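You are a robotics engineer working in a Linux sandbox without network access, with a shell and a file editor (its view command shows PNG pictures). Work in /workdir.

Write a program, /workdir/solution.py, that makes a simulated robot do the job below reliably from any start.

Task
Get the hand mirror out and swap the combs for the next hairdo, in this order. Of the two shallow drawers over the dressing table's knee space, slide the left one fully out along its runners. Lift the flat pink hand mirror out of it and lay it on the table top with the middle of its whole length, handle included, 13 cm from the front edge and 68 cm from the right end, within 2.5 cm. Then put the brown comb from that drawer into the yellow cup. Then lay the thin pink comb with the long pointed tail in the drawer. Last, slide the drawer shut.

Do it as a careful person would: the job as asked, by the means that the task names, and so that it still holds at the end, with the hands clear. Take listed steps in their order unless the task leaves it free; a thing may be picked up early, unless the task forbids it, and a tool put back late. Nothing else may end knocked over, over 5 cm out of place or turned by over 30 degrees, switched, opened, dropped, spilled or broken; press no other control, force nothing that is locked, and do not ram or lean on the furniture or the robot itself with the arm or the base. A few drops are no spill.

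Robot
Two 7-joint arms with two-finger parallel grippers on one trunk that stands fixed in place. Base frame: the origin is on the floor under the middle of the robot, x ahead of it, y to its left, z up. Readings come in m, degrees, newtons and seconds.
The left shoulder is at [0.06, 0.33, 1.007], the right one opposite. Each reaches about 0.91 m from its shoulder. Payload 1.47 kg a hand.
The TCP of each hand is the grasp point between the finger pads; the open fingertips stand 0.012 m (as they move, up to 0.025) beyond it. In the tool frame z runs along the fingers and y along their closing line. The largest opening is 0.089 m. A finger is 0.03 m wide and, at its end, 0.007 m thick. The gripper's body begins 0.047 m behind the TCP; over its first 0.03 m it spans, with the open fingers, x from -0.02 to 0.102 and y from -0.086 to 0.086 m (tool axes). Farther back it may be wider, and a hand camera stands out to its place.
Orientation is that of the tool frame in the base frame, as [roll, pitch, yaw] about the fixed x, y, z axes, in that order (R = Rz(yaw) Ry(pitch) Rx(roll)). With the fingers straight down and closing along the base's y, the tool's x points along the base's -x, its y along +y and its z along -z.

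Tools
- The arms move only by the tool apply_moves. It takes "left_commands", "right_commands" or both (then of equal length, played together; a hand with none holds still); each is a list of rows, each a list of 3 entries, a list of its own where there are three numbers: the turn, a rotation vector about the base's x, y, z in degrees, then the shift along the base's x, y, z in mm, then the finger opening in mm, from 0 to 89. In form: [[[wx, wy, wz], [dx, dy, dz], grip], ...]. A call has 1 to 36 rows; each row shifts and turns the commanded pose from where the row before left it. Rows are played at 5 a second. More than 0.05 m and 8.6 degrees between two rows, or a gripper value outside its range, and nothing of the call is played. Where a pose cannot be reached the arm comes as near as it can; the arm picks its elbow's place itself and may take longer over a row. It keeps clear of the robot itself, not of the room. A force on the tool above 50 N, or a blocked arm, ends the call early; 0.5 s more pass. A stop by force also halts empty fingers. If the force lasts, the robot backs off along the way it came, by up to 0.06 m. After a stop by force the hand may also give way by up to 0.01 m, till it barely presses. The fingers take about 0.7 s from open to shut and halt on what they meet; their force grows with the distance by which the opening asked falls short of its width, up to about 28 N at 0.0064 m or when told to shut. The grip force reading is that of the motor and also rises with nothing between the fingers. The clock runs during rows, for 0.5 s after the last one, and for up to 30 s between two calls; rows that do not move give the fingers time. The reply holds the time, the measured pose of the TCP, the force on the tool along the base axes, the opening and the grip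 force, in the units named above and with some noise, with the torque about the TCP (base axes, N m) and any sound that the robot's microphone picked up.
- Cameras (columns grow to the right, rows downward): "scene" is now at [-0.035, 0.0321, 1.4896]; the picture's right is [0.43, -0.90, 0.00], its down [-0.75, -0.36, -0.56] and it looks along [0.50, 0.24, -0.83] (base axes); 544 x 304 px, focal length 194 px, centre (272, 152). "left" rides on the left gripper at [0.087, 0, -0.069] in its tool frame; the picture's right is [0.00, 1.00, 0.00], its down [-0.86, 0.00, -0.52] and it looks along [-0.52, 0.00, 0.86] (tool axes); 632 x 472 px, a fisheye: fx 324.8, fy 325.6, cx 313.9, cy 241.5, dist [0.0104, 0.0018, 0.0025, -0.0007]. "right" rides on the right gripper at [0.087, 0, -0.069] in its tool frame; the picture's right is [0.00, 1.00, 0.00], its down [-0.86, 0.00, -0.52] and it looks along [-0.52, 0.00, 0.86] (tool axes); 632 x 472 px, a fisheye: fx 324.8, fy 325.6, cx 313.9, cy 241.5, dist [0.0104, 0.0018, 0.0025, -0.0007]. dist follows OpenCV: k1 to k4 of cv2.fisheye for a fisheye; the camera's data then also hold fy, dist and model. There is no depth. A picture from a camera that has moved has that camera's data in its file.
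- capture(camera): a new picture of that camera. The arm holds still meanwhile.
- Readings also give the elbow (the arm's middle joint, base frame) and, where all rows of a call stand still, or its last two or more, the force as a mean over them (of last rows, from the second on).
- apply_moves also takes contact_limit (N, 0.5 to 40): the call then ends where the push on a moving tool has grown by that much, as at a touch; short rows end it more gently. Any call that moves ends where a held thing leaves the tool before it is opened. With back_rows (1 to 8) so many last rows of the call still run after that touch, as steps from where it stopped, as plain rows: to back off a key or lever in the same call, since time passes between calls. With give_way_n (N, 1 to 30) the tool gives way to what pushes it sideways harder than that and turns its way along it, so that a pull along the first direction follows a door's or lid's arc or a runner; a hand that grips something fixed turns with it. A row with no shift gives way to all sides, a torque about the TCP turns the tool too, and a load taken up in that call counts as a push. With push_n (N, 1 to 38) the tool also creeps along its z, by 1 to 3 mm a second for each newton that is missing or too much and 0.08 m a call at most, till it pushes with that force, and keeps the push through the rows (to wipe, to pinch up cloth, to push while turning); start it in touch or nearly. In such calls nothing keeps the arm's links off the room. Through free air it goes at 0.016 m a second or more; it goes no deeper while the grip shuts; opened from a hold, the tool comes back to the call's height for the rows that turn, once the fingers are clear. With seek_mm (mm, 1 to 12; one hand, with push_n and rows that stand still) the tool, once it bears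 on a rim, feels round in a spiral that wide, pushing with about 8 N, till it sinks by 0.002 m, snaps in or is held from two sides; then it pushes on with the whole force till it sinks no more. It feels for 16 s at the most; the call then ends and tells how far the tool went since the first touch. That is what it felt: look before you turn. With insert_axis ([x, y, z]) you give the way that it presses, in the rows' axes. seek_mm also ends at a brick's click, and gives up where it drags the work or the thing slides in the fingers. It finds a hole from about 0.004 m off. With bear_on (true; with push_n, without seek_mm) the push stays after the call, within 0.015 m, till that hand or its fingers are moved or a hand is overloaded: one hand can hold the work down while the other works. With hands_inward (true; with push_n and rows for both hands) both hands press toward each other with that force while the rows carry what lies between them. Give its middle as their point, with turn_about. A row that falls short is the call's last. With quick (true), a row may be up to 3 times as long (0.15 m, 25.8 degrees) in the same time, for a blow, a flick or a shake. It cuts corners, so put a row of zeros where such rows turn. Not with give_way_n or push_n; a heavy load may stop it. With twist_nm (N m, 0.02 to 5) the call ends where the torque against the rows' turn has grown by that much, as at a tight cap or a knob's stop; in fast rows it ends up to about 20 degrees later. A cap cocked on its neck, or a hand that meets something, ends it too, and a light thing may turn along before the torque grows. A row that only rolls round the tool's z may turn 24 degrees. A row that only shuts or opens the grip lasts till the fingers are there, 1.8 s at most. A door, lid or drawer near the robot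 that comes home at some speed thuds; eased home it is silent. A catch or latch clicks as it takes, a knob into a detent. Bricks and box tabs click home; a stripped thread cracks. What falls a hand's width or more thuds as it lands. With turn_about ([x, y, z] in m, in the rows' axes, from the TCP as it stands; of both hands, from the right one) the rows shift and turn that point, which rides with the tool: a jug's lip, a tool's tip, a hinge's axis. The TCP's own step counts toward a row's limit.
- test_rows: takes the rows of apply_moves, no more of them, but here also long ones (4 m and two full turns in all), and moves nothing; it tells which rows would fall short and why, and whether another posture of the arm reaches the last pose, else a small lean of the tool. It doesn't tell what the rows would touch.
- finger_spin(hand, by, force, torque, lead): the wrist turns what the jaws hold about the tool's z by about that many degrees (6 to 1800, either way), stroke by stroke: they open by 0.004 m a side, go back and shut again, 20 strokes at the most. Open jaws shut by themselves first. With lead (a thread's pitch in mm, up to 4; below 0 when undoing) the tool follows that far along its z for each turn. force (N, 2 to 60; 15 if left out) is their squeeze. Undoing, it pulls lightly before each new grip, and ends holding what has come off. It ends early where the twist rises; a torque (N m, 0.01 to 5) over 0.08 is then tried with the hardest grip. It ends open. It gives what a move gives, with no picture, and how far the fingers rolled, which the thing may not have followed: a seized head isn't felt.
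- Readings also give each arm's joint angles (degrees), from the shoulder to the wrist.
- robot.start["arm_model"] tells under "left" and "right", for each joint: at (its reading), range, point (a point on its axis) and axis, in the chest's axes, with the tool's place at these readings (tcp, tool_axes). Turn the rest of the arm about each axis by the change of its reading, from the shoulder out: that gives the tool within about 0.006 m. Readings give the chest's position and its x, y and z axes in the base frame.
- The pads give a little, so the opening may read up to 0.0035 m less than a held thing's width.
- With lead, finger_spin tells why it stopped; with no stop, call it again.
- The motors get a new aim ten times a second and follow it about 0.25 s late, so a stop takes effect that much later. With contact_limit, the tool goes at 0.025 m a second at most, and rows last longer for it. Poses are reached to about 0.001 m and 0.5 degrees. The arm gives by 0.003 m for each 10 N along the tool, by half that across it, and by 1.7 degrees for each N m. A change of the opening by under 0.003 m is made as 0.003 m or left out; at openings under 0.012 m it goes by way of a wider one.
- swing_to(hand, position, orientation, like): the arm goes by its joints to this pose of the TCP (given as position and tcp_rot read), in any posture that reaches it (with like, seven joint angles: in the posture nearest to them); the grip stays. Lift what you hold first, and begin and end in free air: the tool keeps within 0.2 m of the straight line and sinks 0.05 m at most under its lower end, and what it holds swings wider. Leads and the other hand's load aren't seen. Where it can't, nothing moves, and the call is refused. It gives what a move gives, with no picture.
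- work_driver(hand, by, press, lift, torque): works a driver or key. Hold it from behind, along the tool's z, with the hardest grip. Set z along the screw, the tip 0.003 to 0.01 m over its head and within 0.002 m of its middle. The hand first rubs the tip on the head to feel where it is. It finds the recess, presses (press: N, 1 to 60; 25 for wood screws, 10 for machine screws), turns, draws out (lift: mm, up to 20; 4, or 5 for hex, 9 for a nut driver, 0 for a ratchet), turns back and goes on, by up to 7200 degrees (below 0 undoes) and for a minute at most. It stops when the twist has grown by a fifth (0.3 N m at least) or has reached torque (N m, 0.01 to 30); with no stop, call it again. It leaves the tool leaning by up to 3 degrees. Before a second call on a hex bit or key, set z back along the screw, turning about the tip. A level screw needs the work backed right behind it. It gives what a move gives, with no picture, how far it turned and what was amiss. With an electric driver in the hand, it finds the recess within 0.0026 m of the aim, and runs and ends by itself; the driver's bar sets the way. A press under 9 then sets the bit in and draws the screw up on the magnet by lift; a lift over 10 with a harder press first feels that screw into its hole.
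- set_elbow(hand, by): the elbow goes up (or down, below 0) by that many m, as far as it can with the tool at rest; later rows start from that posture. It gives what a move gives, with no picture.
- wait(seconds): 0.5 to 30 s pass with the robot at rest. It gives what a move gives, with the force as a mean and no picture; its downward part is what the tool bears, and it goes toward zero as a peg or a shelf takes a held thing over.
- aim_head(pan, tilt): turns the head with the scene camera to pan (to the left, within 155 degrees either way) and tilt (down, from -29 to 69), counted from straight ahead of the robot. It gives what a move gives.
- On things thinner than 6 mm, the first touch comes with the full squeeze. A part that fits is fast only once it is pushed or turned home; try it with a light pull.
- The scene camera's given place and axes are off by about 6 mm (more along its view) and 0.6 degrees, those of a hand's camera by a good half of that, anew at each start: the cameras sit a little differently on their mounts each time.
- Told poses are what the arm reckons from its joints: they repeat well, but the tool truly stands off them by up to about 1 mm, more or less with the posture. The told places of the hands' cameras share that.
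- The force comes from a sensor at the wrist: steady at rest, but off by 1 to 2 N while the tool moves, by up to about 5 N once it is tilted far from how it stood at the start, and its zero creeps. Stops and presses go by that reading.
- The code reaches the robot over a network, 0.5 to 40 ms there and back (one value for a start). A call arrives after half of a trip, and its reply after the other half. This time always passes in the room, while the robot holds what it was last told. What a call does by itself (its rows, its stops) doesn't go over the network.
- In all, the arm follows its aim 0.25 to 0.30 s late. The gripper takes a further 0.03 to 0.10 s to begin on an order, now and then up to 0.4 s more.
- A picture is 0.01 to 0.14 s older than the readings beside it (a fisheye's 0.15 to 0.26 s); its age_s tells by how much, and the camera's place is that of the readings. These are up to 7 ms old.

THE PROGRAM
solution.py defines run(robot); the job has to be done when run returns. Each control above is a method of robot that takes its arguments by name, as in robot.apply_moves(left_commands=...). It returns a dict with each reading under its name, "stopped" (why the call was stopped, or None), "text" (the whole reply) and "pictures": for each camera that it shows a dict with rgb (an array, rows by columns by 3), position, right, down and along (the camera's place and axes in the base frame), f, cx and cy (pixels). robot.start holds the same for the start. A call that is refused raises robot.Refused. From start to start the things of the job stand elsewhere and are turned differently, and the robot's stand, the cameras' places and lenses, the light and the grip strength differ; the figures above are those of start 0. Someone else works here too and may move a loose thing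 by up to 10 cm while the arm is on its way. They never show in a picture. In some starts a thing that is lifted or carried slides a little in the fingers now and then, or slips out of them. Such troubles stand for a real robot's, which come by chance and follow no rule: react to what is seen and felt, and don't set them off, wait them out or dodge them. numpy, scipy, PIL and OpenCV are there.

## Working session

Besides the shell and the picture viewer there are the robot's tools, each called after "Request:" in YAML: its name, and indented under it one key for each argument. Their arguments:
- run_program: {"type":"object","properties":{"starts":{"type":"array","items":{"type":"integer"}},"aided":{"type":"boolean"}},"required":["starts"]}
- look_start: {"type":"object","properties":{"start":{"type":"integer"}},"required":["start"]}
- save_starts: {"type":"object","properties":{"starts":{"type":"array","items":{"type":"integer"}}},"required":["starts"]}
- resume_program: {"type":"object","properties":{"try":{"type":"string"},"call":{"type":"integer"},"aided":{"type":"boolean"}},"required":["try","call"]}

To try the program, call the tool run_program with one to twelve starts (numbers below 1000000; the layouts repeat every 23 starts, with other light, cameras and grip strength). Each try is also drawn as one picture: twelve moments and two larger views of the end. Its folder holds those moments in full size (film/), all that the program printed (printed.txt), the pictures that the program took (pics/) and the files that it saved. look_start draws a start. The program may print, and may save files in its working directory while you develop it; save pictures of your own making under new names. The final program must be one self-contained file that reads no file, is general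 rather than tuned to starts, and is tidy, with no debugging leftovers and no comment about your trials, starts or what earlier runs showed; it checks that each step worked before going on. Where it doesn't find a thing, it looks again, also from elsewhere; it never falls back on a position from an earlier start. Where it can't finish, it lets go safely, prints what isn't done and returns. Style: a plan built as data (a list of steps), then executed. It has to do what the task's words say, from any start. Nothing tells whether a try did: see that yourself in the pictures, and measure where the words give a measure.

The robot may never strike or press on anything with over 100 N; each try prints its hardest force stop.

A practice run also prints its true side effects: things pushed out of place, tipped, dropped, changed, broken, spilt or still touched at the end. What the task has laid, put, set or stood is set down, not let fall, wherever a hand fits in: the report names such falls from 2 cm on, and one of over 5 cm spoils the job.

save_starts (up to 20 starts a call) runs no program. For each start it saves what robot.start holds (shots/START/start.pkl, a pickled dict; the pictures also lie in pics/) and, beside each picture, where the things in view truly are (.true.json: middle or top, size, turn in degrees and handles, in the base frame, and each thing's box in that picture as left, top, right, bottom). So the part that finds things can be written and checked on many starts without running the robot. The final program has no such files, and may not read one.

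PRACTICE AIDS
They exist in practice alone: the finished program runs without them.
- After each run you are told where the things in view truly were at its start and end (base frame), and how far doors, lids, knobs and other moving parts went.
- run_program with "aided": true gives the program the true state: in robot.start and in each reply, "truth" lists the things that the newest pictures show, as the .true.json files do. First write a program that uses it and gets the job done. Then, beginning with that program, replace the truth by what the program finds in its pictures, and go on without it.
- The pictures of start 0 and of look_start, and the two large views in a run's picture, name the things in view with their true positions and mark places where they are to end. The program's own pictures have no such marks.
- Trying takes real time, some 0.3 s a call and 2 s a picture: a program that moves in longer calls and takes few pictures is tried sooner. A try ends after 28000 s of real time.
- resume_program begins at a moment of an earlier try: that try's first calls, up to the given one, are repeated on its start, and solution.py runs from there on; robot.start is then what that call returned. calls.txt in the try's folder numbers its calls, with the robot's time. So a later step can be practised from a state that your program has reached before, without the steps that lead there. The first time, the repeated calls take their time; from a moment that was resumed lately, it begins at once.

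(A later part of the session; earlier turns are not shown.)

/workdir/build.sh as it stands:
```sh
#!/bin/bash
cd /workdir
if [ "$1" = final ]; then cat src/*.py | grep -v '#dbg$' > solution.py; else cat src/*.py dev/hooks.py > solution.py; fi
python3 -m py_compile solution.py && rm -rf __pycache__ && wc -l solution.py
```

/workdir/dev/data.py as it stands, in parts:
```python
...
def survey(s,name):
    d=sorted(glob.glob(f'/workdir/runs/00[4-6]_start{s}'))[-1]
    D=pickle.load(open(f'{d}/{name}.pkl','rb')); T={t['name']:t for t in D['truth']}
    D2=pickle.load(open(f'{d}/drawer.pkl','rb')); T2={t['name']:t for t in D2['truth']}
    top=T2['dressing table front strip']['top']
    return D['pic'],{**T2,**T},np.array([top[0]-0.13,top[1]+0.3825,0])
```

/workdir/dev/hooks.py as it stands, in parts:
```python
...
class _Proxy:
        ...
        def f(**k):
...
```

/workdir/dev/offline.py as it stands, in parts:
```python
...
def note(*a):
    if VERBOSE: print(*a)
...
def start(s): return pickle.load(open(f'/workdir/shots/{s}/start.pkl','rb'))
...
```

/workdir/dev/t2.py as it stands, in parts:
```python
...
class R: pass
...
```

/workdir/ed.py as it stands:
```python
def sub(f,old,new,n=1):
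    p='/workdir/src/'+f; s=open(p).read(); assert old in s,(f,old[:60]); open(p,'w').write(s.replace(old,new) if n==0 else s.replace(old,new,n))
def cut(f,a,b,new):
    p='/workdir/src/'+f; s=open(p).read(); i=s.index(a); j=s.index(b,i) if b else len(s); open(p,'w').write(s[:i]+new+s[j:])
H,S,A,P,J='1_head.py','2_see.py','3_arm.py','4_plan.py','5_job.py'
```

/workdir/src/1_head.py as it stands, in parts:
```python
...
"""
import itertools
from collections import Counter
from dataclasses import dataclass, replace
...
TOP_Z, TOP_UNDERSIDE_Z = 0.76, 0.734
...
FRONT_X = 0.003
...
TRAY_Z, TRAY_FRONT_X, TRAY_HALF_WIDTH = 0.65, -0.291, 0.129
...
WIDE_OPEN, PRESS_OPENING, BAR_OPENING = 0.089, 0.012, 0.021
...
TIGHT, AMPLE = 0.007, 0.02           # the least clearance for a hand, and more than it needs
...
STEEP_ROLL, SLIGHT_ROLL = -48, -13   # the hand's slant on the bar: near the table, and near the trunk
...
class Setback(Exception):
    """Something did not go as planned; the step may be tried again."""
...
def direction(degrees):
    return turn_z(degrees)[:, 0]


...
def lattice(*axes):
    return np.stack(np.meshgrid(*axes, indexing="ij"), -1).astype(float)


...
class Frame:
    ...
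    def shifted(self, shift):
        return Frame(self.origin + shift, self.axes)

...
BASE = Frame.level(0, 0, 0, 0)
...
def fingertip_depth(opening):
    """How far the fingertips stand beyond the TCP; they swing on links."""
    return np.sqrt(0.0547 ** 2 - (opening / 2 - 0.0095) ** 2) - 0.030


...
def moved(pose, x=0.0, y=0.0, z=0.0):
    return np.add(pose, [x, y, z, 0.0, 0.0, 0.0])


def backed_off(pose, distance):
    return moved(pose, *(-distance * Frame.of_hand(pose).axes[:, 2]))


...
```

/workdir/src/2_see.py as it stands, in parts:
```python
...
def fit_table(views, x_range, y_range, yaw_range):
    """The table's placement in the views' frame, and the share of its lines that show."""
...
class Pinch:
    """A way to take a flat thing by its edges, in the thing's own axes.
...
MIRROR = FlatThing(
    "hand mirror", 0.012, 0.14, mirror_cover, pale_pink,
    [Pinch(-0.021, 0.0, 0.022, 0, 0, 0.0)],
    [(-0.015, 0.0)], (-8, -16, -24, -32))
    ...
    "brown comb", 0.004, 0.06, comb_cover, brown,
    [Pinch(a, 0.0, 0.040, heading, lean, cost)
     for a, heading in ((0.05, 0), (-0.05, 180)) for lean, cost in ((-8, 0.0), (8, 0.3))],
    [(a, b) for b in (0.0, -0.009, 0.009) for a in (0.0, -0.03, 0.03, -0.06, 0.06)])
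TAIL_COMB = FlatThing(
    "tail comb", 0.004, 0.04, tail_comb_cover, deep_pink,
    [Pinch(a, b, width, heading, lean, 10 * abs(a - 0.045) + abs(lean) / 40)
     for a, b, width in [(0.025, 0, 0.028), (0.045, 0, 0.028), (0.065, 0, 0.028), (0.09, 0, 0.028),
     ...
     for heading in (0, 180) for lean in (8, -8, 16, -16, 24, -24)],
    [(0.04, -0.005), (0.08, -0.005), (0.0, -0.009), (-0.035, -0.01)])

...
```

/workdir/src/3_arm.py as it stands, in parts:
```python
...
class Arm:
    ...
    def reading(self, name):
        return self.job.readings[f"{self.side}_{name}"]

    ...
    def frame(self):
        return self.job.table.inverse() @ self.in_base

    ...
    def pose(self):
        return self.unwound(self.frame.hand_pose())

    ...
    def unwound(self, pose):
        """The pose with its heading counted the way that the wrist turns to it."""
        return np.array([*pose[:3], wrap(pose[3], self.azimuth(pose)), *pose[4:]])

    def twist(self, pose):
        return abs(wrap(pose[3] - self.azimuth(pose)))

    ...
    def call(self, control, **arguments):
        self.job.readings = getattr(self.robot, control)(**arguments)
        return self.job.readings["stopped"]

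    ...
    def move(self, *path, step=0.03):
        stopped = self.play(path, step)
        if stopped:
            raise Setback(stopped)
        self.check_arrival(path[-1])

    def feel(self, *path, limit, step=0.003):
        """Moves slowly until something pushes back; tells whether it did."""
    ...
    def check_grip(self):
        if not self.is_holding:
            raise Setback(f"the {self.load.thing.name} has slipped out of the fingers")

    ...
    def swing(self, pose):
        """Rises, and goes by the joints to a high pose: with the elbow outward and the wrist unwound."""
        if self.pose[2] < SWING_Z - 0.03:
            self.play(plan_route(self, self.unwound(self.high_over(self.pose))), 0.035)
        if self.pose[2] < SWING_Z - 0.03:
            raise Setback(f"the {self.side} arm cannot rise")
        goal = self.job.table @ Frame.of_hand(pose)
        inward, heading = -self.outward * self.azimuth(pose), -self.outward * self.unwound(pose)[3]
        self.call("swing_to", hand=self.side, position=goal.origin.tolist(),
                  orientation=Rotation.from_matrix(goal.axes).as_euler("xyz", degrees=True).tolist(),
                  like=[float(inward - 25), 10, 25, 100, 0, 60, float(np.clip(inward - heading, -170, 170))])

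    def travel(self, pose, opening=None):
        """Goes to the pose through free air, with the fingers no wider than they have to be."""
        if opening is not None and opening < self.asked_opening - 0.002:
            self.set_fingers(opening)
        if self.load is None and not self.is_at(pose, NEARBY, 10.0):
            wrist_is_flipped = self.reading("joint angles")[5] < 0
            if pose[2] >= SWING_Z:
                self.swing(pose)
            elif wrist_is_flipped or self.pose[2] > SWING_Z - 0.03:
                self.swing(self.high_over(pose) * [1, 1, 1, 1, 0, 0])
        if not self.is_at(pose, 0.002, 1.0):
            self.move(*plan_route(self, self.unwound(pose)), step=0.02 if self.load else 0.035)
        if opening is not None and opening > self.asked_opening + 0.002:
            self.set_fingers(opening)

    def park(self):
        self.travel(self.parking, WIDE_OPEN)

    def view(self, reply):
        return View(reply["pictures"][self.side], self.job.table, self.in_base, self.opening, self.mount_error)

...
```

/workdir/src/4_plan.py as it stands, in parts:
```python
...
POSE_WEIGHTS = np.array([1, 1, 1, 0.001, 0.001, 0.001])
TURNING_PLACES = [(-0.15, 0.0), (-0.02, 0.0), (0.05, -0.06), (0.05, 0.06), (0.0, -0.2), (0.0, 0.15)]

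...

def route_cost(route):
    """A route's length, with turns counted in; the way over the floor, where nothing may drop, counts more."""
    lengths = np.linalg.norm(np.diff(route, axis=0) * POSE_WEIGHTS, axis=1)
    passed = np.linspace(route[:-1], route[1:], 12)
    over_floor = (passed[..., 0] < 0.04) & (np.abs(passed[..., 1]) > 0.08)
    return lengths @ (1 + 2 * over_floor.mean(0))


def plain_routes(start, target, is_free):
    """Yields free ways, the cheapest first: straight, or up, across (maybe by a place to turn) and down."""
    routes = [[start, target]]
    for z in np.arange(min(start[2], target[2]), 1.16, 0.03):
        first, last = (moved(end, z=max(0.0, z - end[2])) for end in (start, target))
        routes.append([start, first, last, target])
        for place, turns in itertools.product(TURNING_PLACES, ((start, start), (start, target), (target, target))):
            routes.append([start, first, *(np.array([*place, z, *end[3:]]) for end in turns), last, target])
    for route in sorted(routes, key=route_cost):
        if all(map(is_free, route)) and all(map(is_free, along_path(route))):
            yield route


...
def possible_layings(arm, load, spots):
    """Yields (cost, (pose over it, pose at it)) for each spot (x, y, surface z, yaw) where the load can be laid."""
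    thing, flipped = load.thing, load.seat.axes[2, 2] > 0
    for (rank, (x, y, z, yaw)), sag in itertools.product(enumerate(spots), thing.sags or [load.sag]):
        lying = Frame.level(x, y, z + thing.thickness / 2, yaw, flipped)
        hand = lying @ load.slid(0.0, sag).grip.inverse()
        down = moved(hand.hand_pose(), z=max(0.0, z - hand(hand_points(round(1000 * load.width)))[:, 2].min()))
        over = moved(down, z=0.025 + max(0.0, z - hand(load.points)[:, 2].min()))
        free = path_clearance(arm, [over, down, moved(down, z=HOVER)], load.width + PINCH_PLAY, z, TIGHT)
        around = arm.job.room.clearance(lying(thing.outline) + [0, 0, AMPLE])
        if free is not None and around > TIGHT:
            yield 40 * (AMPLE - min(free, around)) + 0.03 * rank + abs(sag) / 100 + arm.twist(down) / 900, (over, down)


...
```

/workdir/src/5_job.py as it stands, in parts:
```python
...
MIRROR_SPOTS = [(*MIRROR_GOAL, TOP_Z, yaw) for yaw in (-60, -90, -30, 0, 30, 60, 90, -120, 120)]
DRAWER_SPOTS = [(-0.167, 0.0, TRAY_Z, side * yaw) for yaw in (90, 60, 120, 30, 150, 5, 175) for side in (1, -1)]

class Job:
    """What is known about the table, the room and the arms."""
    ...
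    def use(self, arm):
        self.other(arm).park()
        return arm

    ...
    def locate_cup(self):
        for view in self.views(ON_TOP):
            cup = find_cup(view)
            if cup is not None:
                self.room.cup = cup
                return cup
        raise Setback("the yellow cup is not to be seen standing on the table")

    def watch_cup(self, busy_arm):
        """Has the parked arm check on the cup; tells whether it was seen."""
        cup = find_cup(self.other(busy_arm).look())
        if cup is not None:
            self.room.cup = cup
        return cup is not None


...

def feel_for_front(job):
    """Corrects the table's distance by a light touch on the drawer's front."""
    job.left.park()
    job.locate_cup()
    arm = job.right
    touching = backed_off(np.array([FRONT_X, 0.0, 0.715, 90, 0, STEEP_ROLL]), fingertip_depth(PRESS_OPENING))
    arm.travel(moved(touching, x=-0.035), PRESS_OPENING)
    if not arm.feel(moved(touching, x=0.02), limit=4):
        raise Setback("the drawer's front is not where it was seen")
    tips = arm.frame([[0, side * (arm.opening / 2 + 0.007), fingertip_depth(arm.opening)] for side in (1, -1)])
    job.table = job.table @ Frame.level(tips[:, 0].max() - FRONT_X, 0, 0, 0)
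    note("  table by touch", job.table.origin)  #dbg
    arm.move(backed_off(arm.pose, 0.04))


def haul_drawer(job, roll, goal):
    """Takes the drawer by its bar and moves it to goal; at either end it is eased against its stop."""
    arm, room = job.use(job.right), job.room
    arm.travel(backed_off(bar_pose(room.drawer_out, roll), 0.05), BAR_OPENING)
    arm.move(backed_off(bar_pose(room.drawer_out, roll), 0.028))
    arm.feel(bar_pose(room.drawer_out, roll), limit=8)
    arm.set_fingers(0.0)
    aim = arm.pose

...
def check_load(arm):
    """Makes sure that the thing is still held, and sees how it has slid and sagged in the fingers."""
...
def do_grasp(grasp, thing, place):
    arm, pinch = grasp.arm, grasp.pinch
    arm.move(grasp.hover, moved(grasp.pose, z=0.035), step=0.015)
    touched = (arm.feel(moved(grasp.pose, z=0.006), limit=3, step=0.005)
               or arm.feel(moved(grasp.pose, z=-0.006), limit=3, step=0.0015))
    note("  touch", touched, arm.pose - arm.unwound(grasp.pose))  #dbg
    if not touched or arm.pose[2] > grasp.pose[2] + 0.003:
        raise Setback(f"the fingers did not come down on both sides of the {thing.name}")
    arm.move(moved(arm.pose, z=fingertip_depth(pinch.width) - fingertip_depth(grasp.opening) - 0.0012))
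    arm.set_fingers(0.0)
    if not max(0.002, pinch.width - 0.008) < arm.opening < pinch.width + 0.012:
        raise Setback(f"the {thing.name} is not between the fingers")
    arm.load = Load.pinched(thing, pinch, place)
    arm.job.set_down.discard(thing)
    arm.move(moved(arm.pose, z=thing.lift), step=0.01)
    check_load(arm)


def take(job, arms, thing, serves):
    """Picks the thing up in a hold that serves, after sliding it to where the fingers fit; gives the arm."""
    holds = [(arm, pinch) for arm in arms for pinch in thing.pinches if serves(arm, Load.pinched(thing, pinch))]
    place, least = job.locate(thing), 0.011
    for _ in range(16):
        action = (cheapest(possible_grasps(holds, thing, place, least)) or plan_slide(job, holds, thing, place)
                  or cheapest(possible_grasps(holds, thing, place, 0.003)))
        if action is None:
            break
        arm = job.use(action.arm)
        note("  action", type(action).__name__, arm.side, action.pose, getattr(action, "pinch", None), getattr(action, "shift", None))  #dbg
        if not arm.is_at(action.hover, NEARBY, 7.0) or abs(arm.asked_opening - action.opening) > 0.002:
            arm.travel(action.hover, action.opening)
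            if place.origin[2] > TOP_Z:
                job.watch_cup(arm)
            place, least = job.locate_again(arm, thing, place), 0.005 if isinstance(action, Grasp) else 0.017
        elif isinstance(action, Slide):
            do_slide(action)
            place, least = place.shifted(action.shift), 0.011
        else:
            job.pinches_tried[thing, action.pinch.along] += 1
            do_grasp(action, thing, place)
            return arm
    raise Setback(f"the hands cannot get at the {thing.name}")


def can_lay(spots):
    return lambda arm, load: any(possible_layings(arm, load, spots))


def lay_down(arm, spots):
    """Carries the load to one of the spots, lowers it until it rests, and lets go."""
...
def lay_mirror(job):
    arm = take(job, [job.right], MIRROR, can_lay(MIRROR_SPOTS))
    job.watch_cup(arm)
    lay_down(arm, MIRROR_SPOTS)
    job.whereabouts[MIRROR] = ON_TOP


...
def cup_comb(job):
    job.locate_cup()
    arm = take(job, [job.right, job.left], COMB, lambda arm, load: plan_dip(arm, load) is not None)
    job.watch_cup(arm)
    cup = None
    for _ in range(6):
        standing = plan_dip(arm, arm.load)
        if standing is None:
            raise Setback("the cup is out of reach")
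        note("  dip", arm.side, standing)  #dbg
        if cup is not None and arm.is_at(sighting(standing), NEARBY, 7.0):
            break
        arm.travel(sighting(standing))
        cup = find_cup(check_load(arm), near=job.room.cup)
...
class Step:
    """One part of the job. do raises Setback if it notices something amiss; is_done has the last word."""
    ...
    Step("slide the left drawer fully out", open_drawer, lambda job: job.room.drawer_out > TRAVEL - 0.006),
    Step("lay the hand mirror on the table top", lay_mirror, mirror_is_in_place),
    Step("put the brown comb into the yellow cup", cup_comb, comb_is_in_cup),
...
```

View /workdir/pics/a.png

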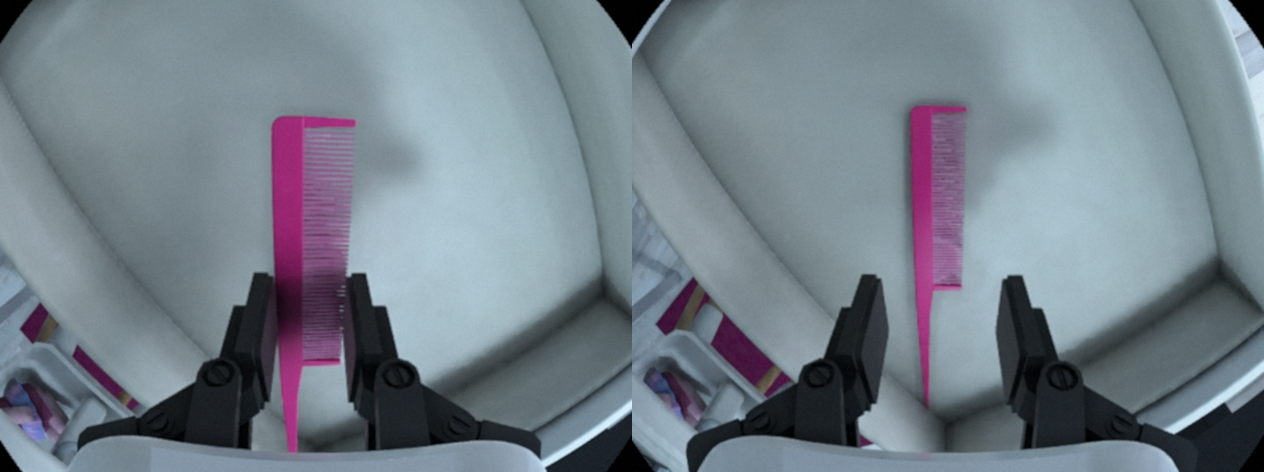

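```bash
cd /workdir && ./L 028_start12 "STEP put the brown" 200 | grep -B9 -A3 "SETBACK" | sed -e 's/| hand mirror.*| comb/| comb/; s/| pink.*//' | head -30; ./L 028_start18 "STEP lay the hand" 170 | sed -n '/ touch/,/STEP put/p' | sed -e 's/| comb.*//; s/ q \[.*ez [0-9.]*//' | head -40
```

```text
70 capture right | comb [-0.0357 -0.0021 0.652 ] -85.0 0 
 find brown comb [-0.036 -0.0015 0.652 ] -85.2 likeness 0.84 contrast 0.87
 action Slide right [-0.0428 -0.0015 0.682 0. 45. 0. ] None [-0.075 0. 0. ]
71 r t124.2 [-0.0848 -0.0022 0.7314] [-0. 45. 0.] F [-2.2, -0.2, 2.1] o 0.012 0.1 q [90, 65, -48, 108, 19, -1, 53] ez 1.10 
72 r t127.2 [-0.0435 -0.0003 0.6896] [0. 45. -0.] F [-2.3, -0.8, 2.0] o 0.012 0.0 q [81, 72, -44, 97, 19, 0, 53] ez 1.06 lim5 
73 r t129.4 [-0.0423 -0.0004 0.6822] [0. 45. -0.] F [-2.1, -0.6, 2.7] o 0.012 0.2 q [81, 74, -45, 96, 19, 0, 53] ez 1.05 lim3 TOUCH9
74 r t133.2 [-0.1181 -0.0014 0.7108] [0. 45. -0.] F [-2.4, -0.4, 2.1] o 0.012 0.1 q [95, 67, -48, 112, 22, -2, 55] ez 1.09 
 action Grasp right [-0.1162 0.0601 0.6734 94.8 8. 0. ] Pinch(along=-0.05, across=0.0, width=0.04, heading=180, lean=8, cost=0.3) None
75 r t135.8 [-0.153 -0.0316 1.0498] [0. 45. -0.] F [-2.3, -0.8, 1.8] o 0.012 0.1 q [133, 37, -95, 119, 10, 31, 42] ez 1.24 
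SETBACK put the brown comb into the yellow cup it found no way there; nothing moved
77 r t138.1 [-0.1813 -0.0317 1.0778] [-0. 45. -0.] F [-2.1, -0.6, 2.2] o 0.012 0.1 q [142, 39, -102, 119, 10, 36, 42] ez 1.24 
78 swing r t141.7 [-0.0205 -0.4502 1.05 ] [-0. 30. 22.] F [-1.3, -0.3, 1.1] o 0.012 0.0 q [7, 0, -18, 114, 39, 46, -34] ez 1.30 
79 r t143.1 [-0.0203 -0.4501 1.0501] [-0. 30. 22.] F [-1.6, -0.2, 1.1] o 0.0888 0.1 q [7, 0, -18, 114, 39, 46, -34] ez 1.30 
 touch True [-0.0002 0.0004 -0.0004 0. -0. 0. ]
48 r t88.1 [-0.1842 0.0162 0.6736] [-89. -0. 0.] F [0.0, -0.3, 0.1] o 0.0376 0.0 
49 r t89.3 [-0.1838 0.0165 0.6745] [-89. 0. 0.] F [0.7, 0.2, 1.8] o 0.0208 19.5 
50 r t92.8 [-0.1839 0.0162 0.8126] [-89. 0. 0.] F [-0.6, -0.2, -1.9] o 0.0208 19.6 
52 capture right | hand mirror [-0.1836 -0.0064 0.794 ] -89.0 0 
 in hand 0.0008 0.8 like 0.87 before 0.0 0.85
 load est [-0.1837 -0.0057 0.7939] sag 0.75 true [-0.1836 -0.0064 0.794 ] 0
54 capture left | hand mirror [-0.1836 -0.0054 0.794 ] -89.0 0 
 cup [0.136 0.032] 0.85 0.00
55 r t102.1 [0.1075 -0.2672 0.862 ] [-30. 8. 0.] F [-0.4, -0.3, -1.6] o 0.0208 19.6 
57 capture right | hand mirror [0.129 -0.2792 0.847 ] -29.0 8 
 in hand -0.0007 0.8 like 0.88 before 0.8 0.87
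 load est [0.1283 -0.2792 0.8471] sag 0.75 true [0.129 -0.2792 0.847 ] 8
58 r t104.1 [0.109 -0.2672 0.8616] [-30. 8. 0.] F [-0.1, -0.2, -1.4] o 0.0208 20.0 
59 r t108.3 [0.1093 -0.267 0.7931] [-30. 8. -0.] F [0.5, -0.2, 0.6] o 0.0208 19.7 lim6 
60 r t110.1 [0.1084 -0.267 0.786 ] [-30. 8. -0.] F [0.7, -0.5, 0.5] o 0.0208 19.8 lim3 TOUCH7
 laid TOUCH7
61 r t111.1 [0.1095 -0.2671 0.7858] [-30. 8. -0.] F [-0.3, -0.1, -0.5] o 0.0383 0.0 
62 r t112.7 [0.1095 -0.2667 0.8462] [-30. 8. -0.] F [-0.1, -0.1, -0.5] o 0.0383 0.1 
63 r t115.3 [-0.026 -0.2954 1.0494] [-30. 8. -0.] F [-0.1, -0.3, -0.9] o 0.0383 0.0 
64 swing r t117.5 [-0.0201 -0.4509 1.0504] [-0. 30. 22.] F [-0.1, 0.0, -0.8] o 0.0383 0.1 
65 r t118.6 [-0.0197 -0.4501 1.0505] [-0. 30. 22.] F [-0.1, 0.2, -0.2] o 0.0888 0.0 
67 capture right | hand mirror [0.131 -0.2792 0.766 ] -29.0 0 
 find hand mirror [0.1307 -0.2812 0.766 ] -28.2 likeness 0.86 contrast 0.78
STEP put the brown comb into the yellow cup
 touch True [0.0002 -0.0006 -0.0007 -0.3 0.1 -0. ]
91 r t164.6 [-0.1067 -0.0742 0.6738] [-101. 8. -0.] F [-0.1, -0.2, -0.3] o 0.0561 0.1 
92 r t166.3 [-0.1067 -0.0743 0.6752] [-101. 8. -0.] F [-0.3, 0.2, 2.6] o 0.0399 19.8 
93 r t168.3 [-0.1071 -0.0745 0.7339] [-101. 8. -0.] F [0.2, -0.1, -0.5] o 0.0399 19.7 
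95 capture right | hand mirror [0.131 -0.2792 0.766 ] -29.0 0 
 in hand 0.0008 2.8 like 0.82 before 0.0 0.80
 load est [-0.0949 -0.0132 0.7078] sag 2.75 true [-0.0936 -0.0112 0.711 ] 0
97 capture left | hand mirror [0.131 -0.2792 0.766 ] -29.0 0 
 cup [0.137 0.025] 0.86 0.00
 dip right [0.1367 0.0248 0.9176 31.159 85.25 0. ]
98 r t176.3 [0.1365 0.0259 1.0386] [31. 74. 0.] F [-0.5, 0.4, -0.9] o 0.0399 19.4 
100 capture right | hand mirror [0.131 -0.2792 0.766 ] -29.0 0 
 in hand 0.0015 4.8 like 0.85 before 2.8 0.82
 load est [0.1364 0.0255 0.9687] sag 4.75 true [0.1347 0.0248 0.97 ] 69
 cup [0.1365 0.0295] 0.87 0.00
```

```bash
cd /workdir && cat > dev/t10.py <<'E'
exec(open('/workdir/dev/t2.py').read().split("if __name__")[0])
for s in range(40):
    r=R(); r.start=start(s); job=Job(r); e=survey(s%23,'drawer')[2]
    views=[a.view(r.start) for a in job.arms]
    t,sh=fit_table(views,(0.45,0.85),(-0.15,0.35),(-10,10))
    print('%d:%+.0f/%+.0f/%+.1f(%.2f)'%(s,*(1000*(t.origin-e)[:2]),t.yaw,sh),end='  ',flush=True)
E
time python3 dev/t10.py; grep -h "capture right" runs/028_start18/log.txt | cut -c1-20 | head -3;  grep -h "capture right" runs/028_start0/log.txt | cut -c1-20 | head -3
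```

```text
0:+0/-3/-0.1(0.42)  1:-5/-3/+0.3(0.41)  2:-1/-1/+0.0(0.40)  3:+6/-4/-0.1(0.39)  4:-9/+6/+0.2(0.37)  5:-3/-1/+0.1(0.52)  6:-6/-1/+0.3(0.53)  7:+0/-8/+0.2(0.38)  8:-3/+3/-0.1(0.49)  9:-3/-3/+0.1(0.56)  10:+0/-1/-0.1(0.48)  11:-2/-2/+0.3(0.53)  12:-4/+1/-0.1(0.50)  13:-5/+3/+0.1(0.42)  14:+2/+0/-0.3(0.47)  15:-2/+1/+0.1(0.51)  16:-2/+1/+0.3(0.47)  17:-1/-3/+0.3(0.39)  18:-7/+8/+0.5(0.42)  19:+1/+2/+0.1(0.45)  20:-2/+3/+0.1(0.38)  21:+1/+0/+0.0(0.51)  22:-4/+0/+0.2(0.44)  23:+0/-1/+0.0(0.45)  24:+3/-1/+0.1(0.49)  25:-2/-5/+0.3(0.47)  26:-1/-1/-0.1(0.44)  27:+3/-2/-0.4(0.48)  28:-2/-2/+0.3(0.49)  29:-8/-1/+0.1(0.42)  30:+6/-5/-0.5(0.42)  31:-3/-2/-0.1(0.44)  32:-3/-3/+0.1(0.57)  33:-5/+2/+0.0(0.46)  34:-4/-3/+0.0(0.42)  35:-4/+1/+0.3(0.45)  36:-1/-1/+0.0(0.53)  37:-3/-4/+0.3(0.42)  38:+2/-2/-0.1(0.43)  39:+1/+0/+0.3(0.51)  32 capture right | h
36 capture right | h
44 capture right | h
31 capture right | h
35 capture right | h
43 capture right | h
real	1m13.042s
user	1m9.966s
sys	0m2.272s
```

```bash
cd /workdir && cat > e_tmp.py <<'E'
from ed import *
cut(J,"def feel_for_front(job):","def haul_drawer",'''def touch_table(job, point, way, roll):
    """Feels along way for a point of the table with the fingertips, and corrects the table's place by it."""
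    arm = job.use(job.right)
    touching = backed_off(np.array([*point, 90, 0, roll]), fingertip_depth(PRESS_OPENING))
    short_of_it = moved(touching, *-0.035 * way)
    arm.travel(short_of_it, PRESS_OPENING)
    if not arm.feel(moved(touching, *0.02 * way), limit=4):
        raise Setback("the drawer is not where it was seen")
    outside = arm.opening / 2 + 0.007
    corners = arm.frame(lattice([-0.015, 0.015], [-outside, outside], [fingertip_depth(arm.opening)]))
    job.table = job.table @ BASE.shifted(way * ((corners - point) @ way).max())
    note("  table by touch", job.table.origin, job.table.yaw)  #dbg
    arm.move(moved(short_of_it, z=0.02))


def feel_for_front(job):
    job.left.park()
    job.locate_cup()
    touch_table(job, [FRONT_X, 0.0, 0.715], direction(0), STEEP_ROLL)


def feel_for_side(job):
    touch_table(job, [-0.15, -TRAY_HALF_WIDTH, 0.695], direction(-90), 0)


''')
sub(J,'''    Step("lay the hand mirror''','''    Step("feel for the drawer's side", feel_for_side),
    Step("lay the hand mirror''')
sub(A,'''        self.call("swing_to", hand=self.side, position=goal.origin.tolist(),
                  orientation=Rotation.from_matrix(goal.axes).as_euler("xyz", degrees=True).tolist(),
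                  like=[float(inward - 25), 10, 25, 100, 0, 60, float(np.clip(inward - heading, -170, 170))])
''','''        with contextlib.suppress(self.robot.Refused):
            self.call("swing_to", hand=self.side, position=goal.origin.tolist(),
                      orientation=Rotation.from_matrix(goal.axes).as_euler("xyz", degrees=True).tolist(),
                      like=[float(inward - 25), 10, 25, 100, 0, 60, float(np.clip(inward - heading, -170, 170))])
''')
sub(A,'"""Rises, and goes by the joints to a high pose: with the elbow outward and the wrist unwound."""','"""Rises and, if it can, goes by the joints to a high pose: with the elbow outward and the wrist unwound."""')
sub(H,"import itertools\n","import contextlib\nimport itertools\n")
sub(A,'''self.reading("joint angles")[5] < 0''','''abs(self.reading("joint angles")[4]) > 90''')
sub(A,"step=0.02 if self.load else 0.035","step=0.035")
cut(S,'''    [Pinch(a, 0.0, 0.040''','''    [(a, b) for b in (0.0, -0.009''','''    [Pinch(a, 0.0, 0.040, heading, lean, cost)
     for a, heading in ((0.053, 0), (-0.053, 180)) for lean, cost in ((-8, 0.0), (17, 0.2), (8, 0.6))],
''')
cut(S,'''    [Pinch(a, b, width, heading, lean, 10''','''    [(0.04, -0.005)''','''    [Pinch(a, b, width, heading, side * lean, place_cost + lean_cost)
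     for a, b, width, place_cost in [(-0.024, -0.0095, 0.009, 0.0), (-0.04, -0.01, 0.008, 0.15),
                                     (0.025, 0, 0.028, 0.3), (0.045, 0, 0.028, 0.3),
                                     (0.065, 0, 0.028, 0.5), (0.09, 0, 0.028, 0.7)]
     for lean, lean_cost in ((16, 0.0), (24, 0.05), (8, 0.3)) for heading in (0, 180) for side in (1, -1)],
''')
cut(P,"def route_cost","def plain_routes",'''def route_cost(route):
    """How long a route takes; the time counts more, the farther a thing could drop from the hand."""
    legs, passed = np.diff(route, axis=0), np.linspace(route[:-1], route[1:], 12)
    rows = np.hypot(np.linalg.norm(legs[:, :3], axis=1) / 0.035, np.linalg.norm(legs[:, 3:], axis=1) / 6.5)
    ground = np.select([passed[..., 0] > 0.04, np.abs(passed[..., 1]) < 0.08], [TOP_Z, TRAY_Z], 0.0)
    return rows @ (passed[..., 2] - ground).clip(0.05).mean(0)


''')
sub(P,'''        for place, turns in itertools.product(TURNING_PLACES, ((start, start), (start, target), (target, target))):''',
'''        for place, turns in itertools.product([start[:2]] + TURNING_PLACES,
                                              ((start, start), (start, target), (target, target))):''')
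sub(P,"(0.0, -0.2), (0.0, 0.15)]","(0.05, -0.2), (0.05, 0.15)]")
sub(P,'''            yield 40 * (AMPLE - min(free, around)) + 0.03 * rank + abs(sag) / 100 + arm.twist(down) / 900, (over, down)
''','''            turning = arm.twist(down) / 900 + abs(arm.unwound(down)[3] - arm.pose[3]) / 600
            yield 40 * (AMPLE - min(free, around)) + 0.03 * rank + abs(sag) / 100 + turning, (over, down)
''')
sub(J,'''DRAWER_SPOTS = [(-0.167, 0.0, TRAY_Z, side * yaw) for yaw in (90, 60, 120, 30, 150, 5, 175) for side in (1, -1)]''',
'''DRAWER_SPOTS = [(x, 0.0, TRAY_Z, yaw)
                for x, yaws in ((-0.125, (90, -90)), (-0.145, (60, -60, 120, -120)), (-0.167, (30, -30, 150, -150, 0, 180)))
                for yaw in yaws]''')
sub(J,'''    arm.move(moved(arm.pose, z=thing.lift), step=0.01)
    check_load(arm)
''','''    arm.move(moved(arm.pose, z=thing.lift), step=0.01)
    arm.check_grip()
''')
sub(J,'''            if place.origin[2] > TOP_Z:
                job.watch_cup(arm)
''','''            job.watch_cup(arm)
''')
sub(J,'''    arm = take(job, [job.right], MIRROR, can_lay(MIRROR_SPOTS))
    job.watch_cup(arm)
    lay_down(arm, MIRROR_SPOTS)
''','''    lay_down(take(job, [job.right], MIRROR, can_lay(MIRROR_SPOTS)), MIRROR_SPOTS)
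''')
sub(J,'''is not None)
    job.watch_cup(arm)
    cup = None
''','''is not None)
    cup = None
''')
sub(J,'''        """Has the parked arm check on the cup; tells whether it was seen."""''','''        """Has the parked arm check whether the cup still stands where it did."""''')
sub(J,'''            self.room.cup = cup
        return cup is not None
''','''            self.room.cup = cup
''')
E
python3 e_tmp.py && rm e_tmp.py && ./build.sh; (python3 dev/t2.py 0 1 2 3 4 5 6 7 8 9 10 11 > /tmp/a.txt & python3 dev/t2.py 12 13 14 15 16 17 18 19 20 21 22 > /tmp/b.txt; wait; cat /tmp/a.txt /tmp/b.txt | cut -c1-260)
```

```text
1433 solution.py
0 (1) slide r [ 0. 45.] [-0.075 0. ] r a-0.021 h0 l0 lay [30. 8.] | (12) slide r [ 0. 10.] [0.06 0. ] r a-0.053 h180 l17 | (120) slide l [ 0. 10.] [-0.026 0.015] l a0.09 h0 l16 lay [-120. 16.] 4s
1 (1) slide r [ 0. 10.] [0.03 0. ] r a-0.021 h0 l0 lay [30. 8.] | (12) slide r [ 0. 45.] [-0.09 0. ] r a-0.053 h180 l17 | (136) l a-0.024 h0 l-16 lay [-90. -16.] 4s
2 (1) r a-0.021 h0 l0 lay [30. 8.] | (12) slide r [-45. 45.] [-0.12 0. ] slide r [-45. 45.] [0. 0.075] r a0.053 h0 l-8 | (136) l a-0.024 h0 l16 lay [-90. 16.] 7s
3 (1) slide r [ 0. 10.] [0.03 0. ] r a-0.021 h0 l0 lay [30. 8.] | (12) slide r [ 0. 45.] [-0.06 0. ] r a0.053 h0 l17 | (136) l a-0.024 h0 l16 lay [-90. 16.] 5s
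4 (1) slide r [ 0. 10.] [0.045 0. ] r a-0.021 h0 l0 lay [30. 8.] | (12) r a-0.053 h180 l17 | (128) l a-0.024 h0 l-16 lay [-120. -16.] 4s
5 (1) r a-0.021 h0 l0 lay [30. 8.] | (12) slide r [ 0. 45.] [-0.06 0. ] r a-0.053 h180 l17 | (122) slide l [-45. 25.] [0.045 0. ] l a-0.024 h0 l16 lay [-90. 16.] 5s
6 (1) slide r [ 0. 10.] [0.03 0. ] r a-0.021 h0 l0 lay [30. 8.] | (12) slide r [ 0. 45.] [-0.06 0. ] r a-0.053 h180 l17 | (136) l a-0.024 h180 l16 lay [-90. 16.] 5s
7 (1) r a-0.021 h0 l0 lay [30. 8.] | (12) slide r [ 0. 45.] [-0.06 0. ] r a-0.053 h180 l17 | (124) slide l [-45. 25.] [0.03 0. ] l a-0.024 h180 l-16 lay [120. -16.] 5s
8 (1) slide r [ 0. 10.] [0.03 0. ] r a-0.021 h0 l0 lay [30. 8.] | (12) r a-0.053 h180 l17 | (135) l a-0.024 h180 l16 lay [-90. 16.] 4s
9 (1) r a-0.021 h0 l0 lay [30. 8.] | (12) slide r [ 0. 45.] [-0.105 0. ] r a0.053 h0 l17 | (124) slide l [-45. 25.] [-0.045 0. ] l a-0.024 h0 l16 lay [-60. 16.] 4s
10 (1) slide r [ 0. 10.] [0.03 0. ] r a-0.021 h0 l0 lay [30. 8.] | (12) slide r [ 0. 45.] [-0.09 0. ] r a0.053 h0 l17 | (133) l a-0.024 h0 l16 lay [-90. 16.] 4s
11 (1) r a-0.021 h0 l0 lay [30. 8.] | (12) slide r [ 0. 45.] [-0.06 0. ] r a-0.053 h180 l17 | (135) l a0.025 h180 l16 lay [-90. 16.] 5s
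12 (1) r a-0.021 h0 l0 lay [30. 8.] | (12) slide r [ 0. 45.] [-0.06 0. ] r a-0.053 h180 l17 | (124) slide l [ 0. 25.] [-0.067 0.117] l a0.045 h0 l16 lay [-60. 16.] 5s
13 (1) r a-0.021 h0 l0 lay [30. 8.] | (12) r a0.053 h0 l-8 | (136) l a-0.04 h0 l24 lay [-60. 24.] 3s
14 (1) r a-0.021 h0 l0 lay [30. 8.] | (12) slide r [ 0. 45.] [-0.045 0. ] r a-0.053 h180 l17 | (124) l a-0.024 h0 l16 lay [-90. 16.] 5s
15 (1) r a-0.021 h0 l0 lay [30. 8.] | (12) slide r [ 0. 45.] [-0.045 0. ] r a-0.053 h180 l17 | (129) l a-0.024 h180 l16 lay [-90. 16.] 5s
16 (1) r a-0.021 h0 l0 lay [30. 8.] | (12) slide r [ 0. 45.] [-0.045 0. ] r a-0.053 h180 l17 | (132) l a-0.024 h0 l16 lay [-90. 16.] 5s
17 (1) r a-0.021 h0 l0 lay [30. 8.] | (10) slide r [ 0. 45.] [-0.045 0. ] r a-0.053 h180 l8 | (135) l a-0.024 h0 l16 lay [-90. 16.] 4s
18 (1) slide r [ 0. 10.] [0.03 0. ] r a-0.021 h0 l0 lay [30. 8.] | (12) slide r [ 0. 45.] [-0.045 0. ] r a0.053 h0 l17 | (134) slide l [ 0. 25.] [0. 0.08] slide l [ 0. 25.] [-0.091 0.052] l a0.045 h0 l16 lay [-90. 16.] 7s
19 (1) r a-0.021 h0 l0 lay [30. 8.] | (12) slide r [ 0. 45.] [-0.105 0. ] r a0.053 h0 l17 | (135) l a-0.024 h0 l24 lay [-90. 24.] 4s
20 (1) slide r [ 0. 10.] [0.045 0. ] r a-0.021 h0 l0 lay [30. 8.] | (12) r a0.053 h0 l17 | (136) l a-0.024 h180 l24 lay [-90. 24.] 4s
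21 (1) r a-0.021 h0 l0 lay [30. 8.] | (12) slide r [ 0. 45.] [-0.075 0. ] r a0.053 h0 l17 | (126) l a0.09 h0 l8 lay [-90. 8.] 4s
22 (1) r a-0.021 h0 l0 lay [30. 8.] | (12) slide r [ 0. 45.] [-0.045 0. ] r a-0.053 h180 l17 | (124) l a-0.024 h0 l16 lay [-90. 16.] 5s
```

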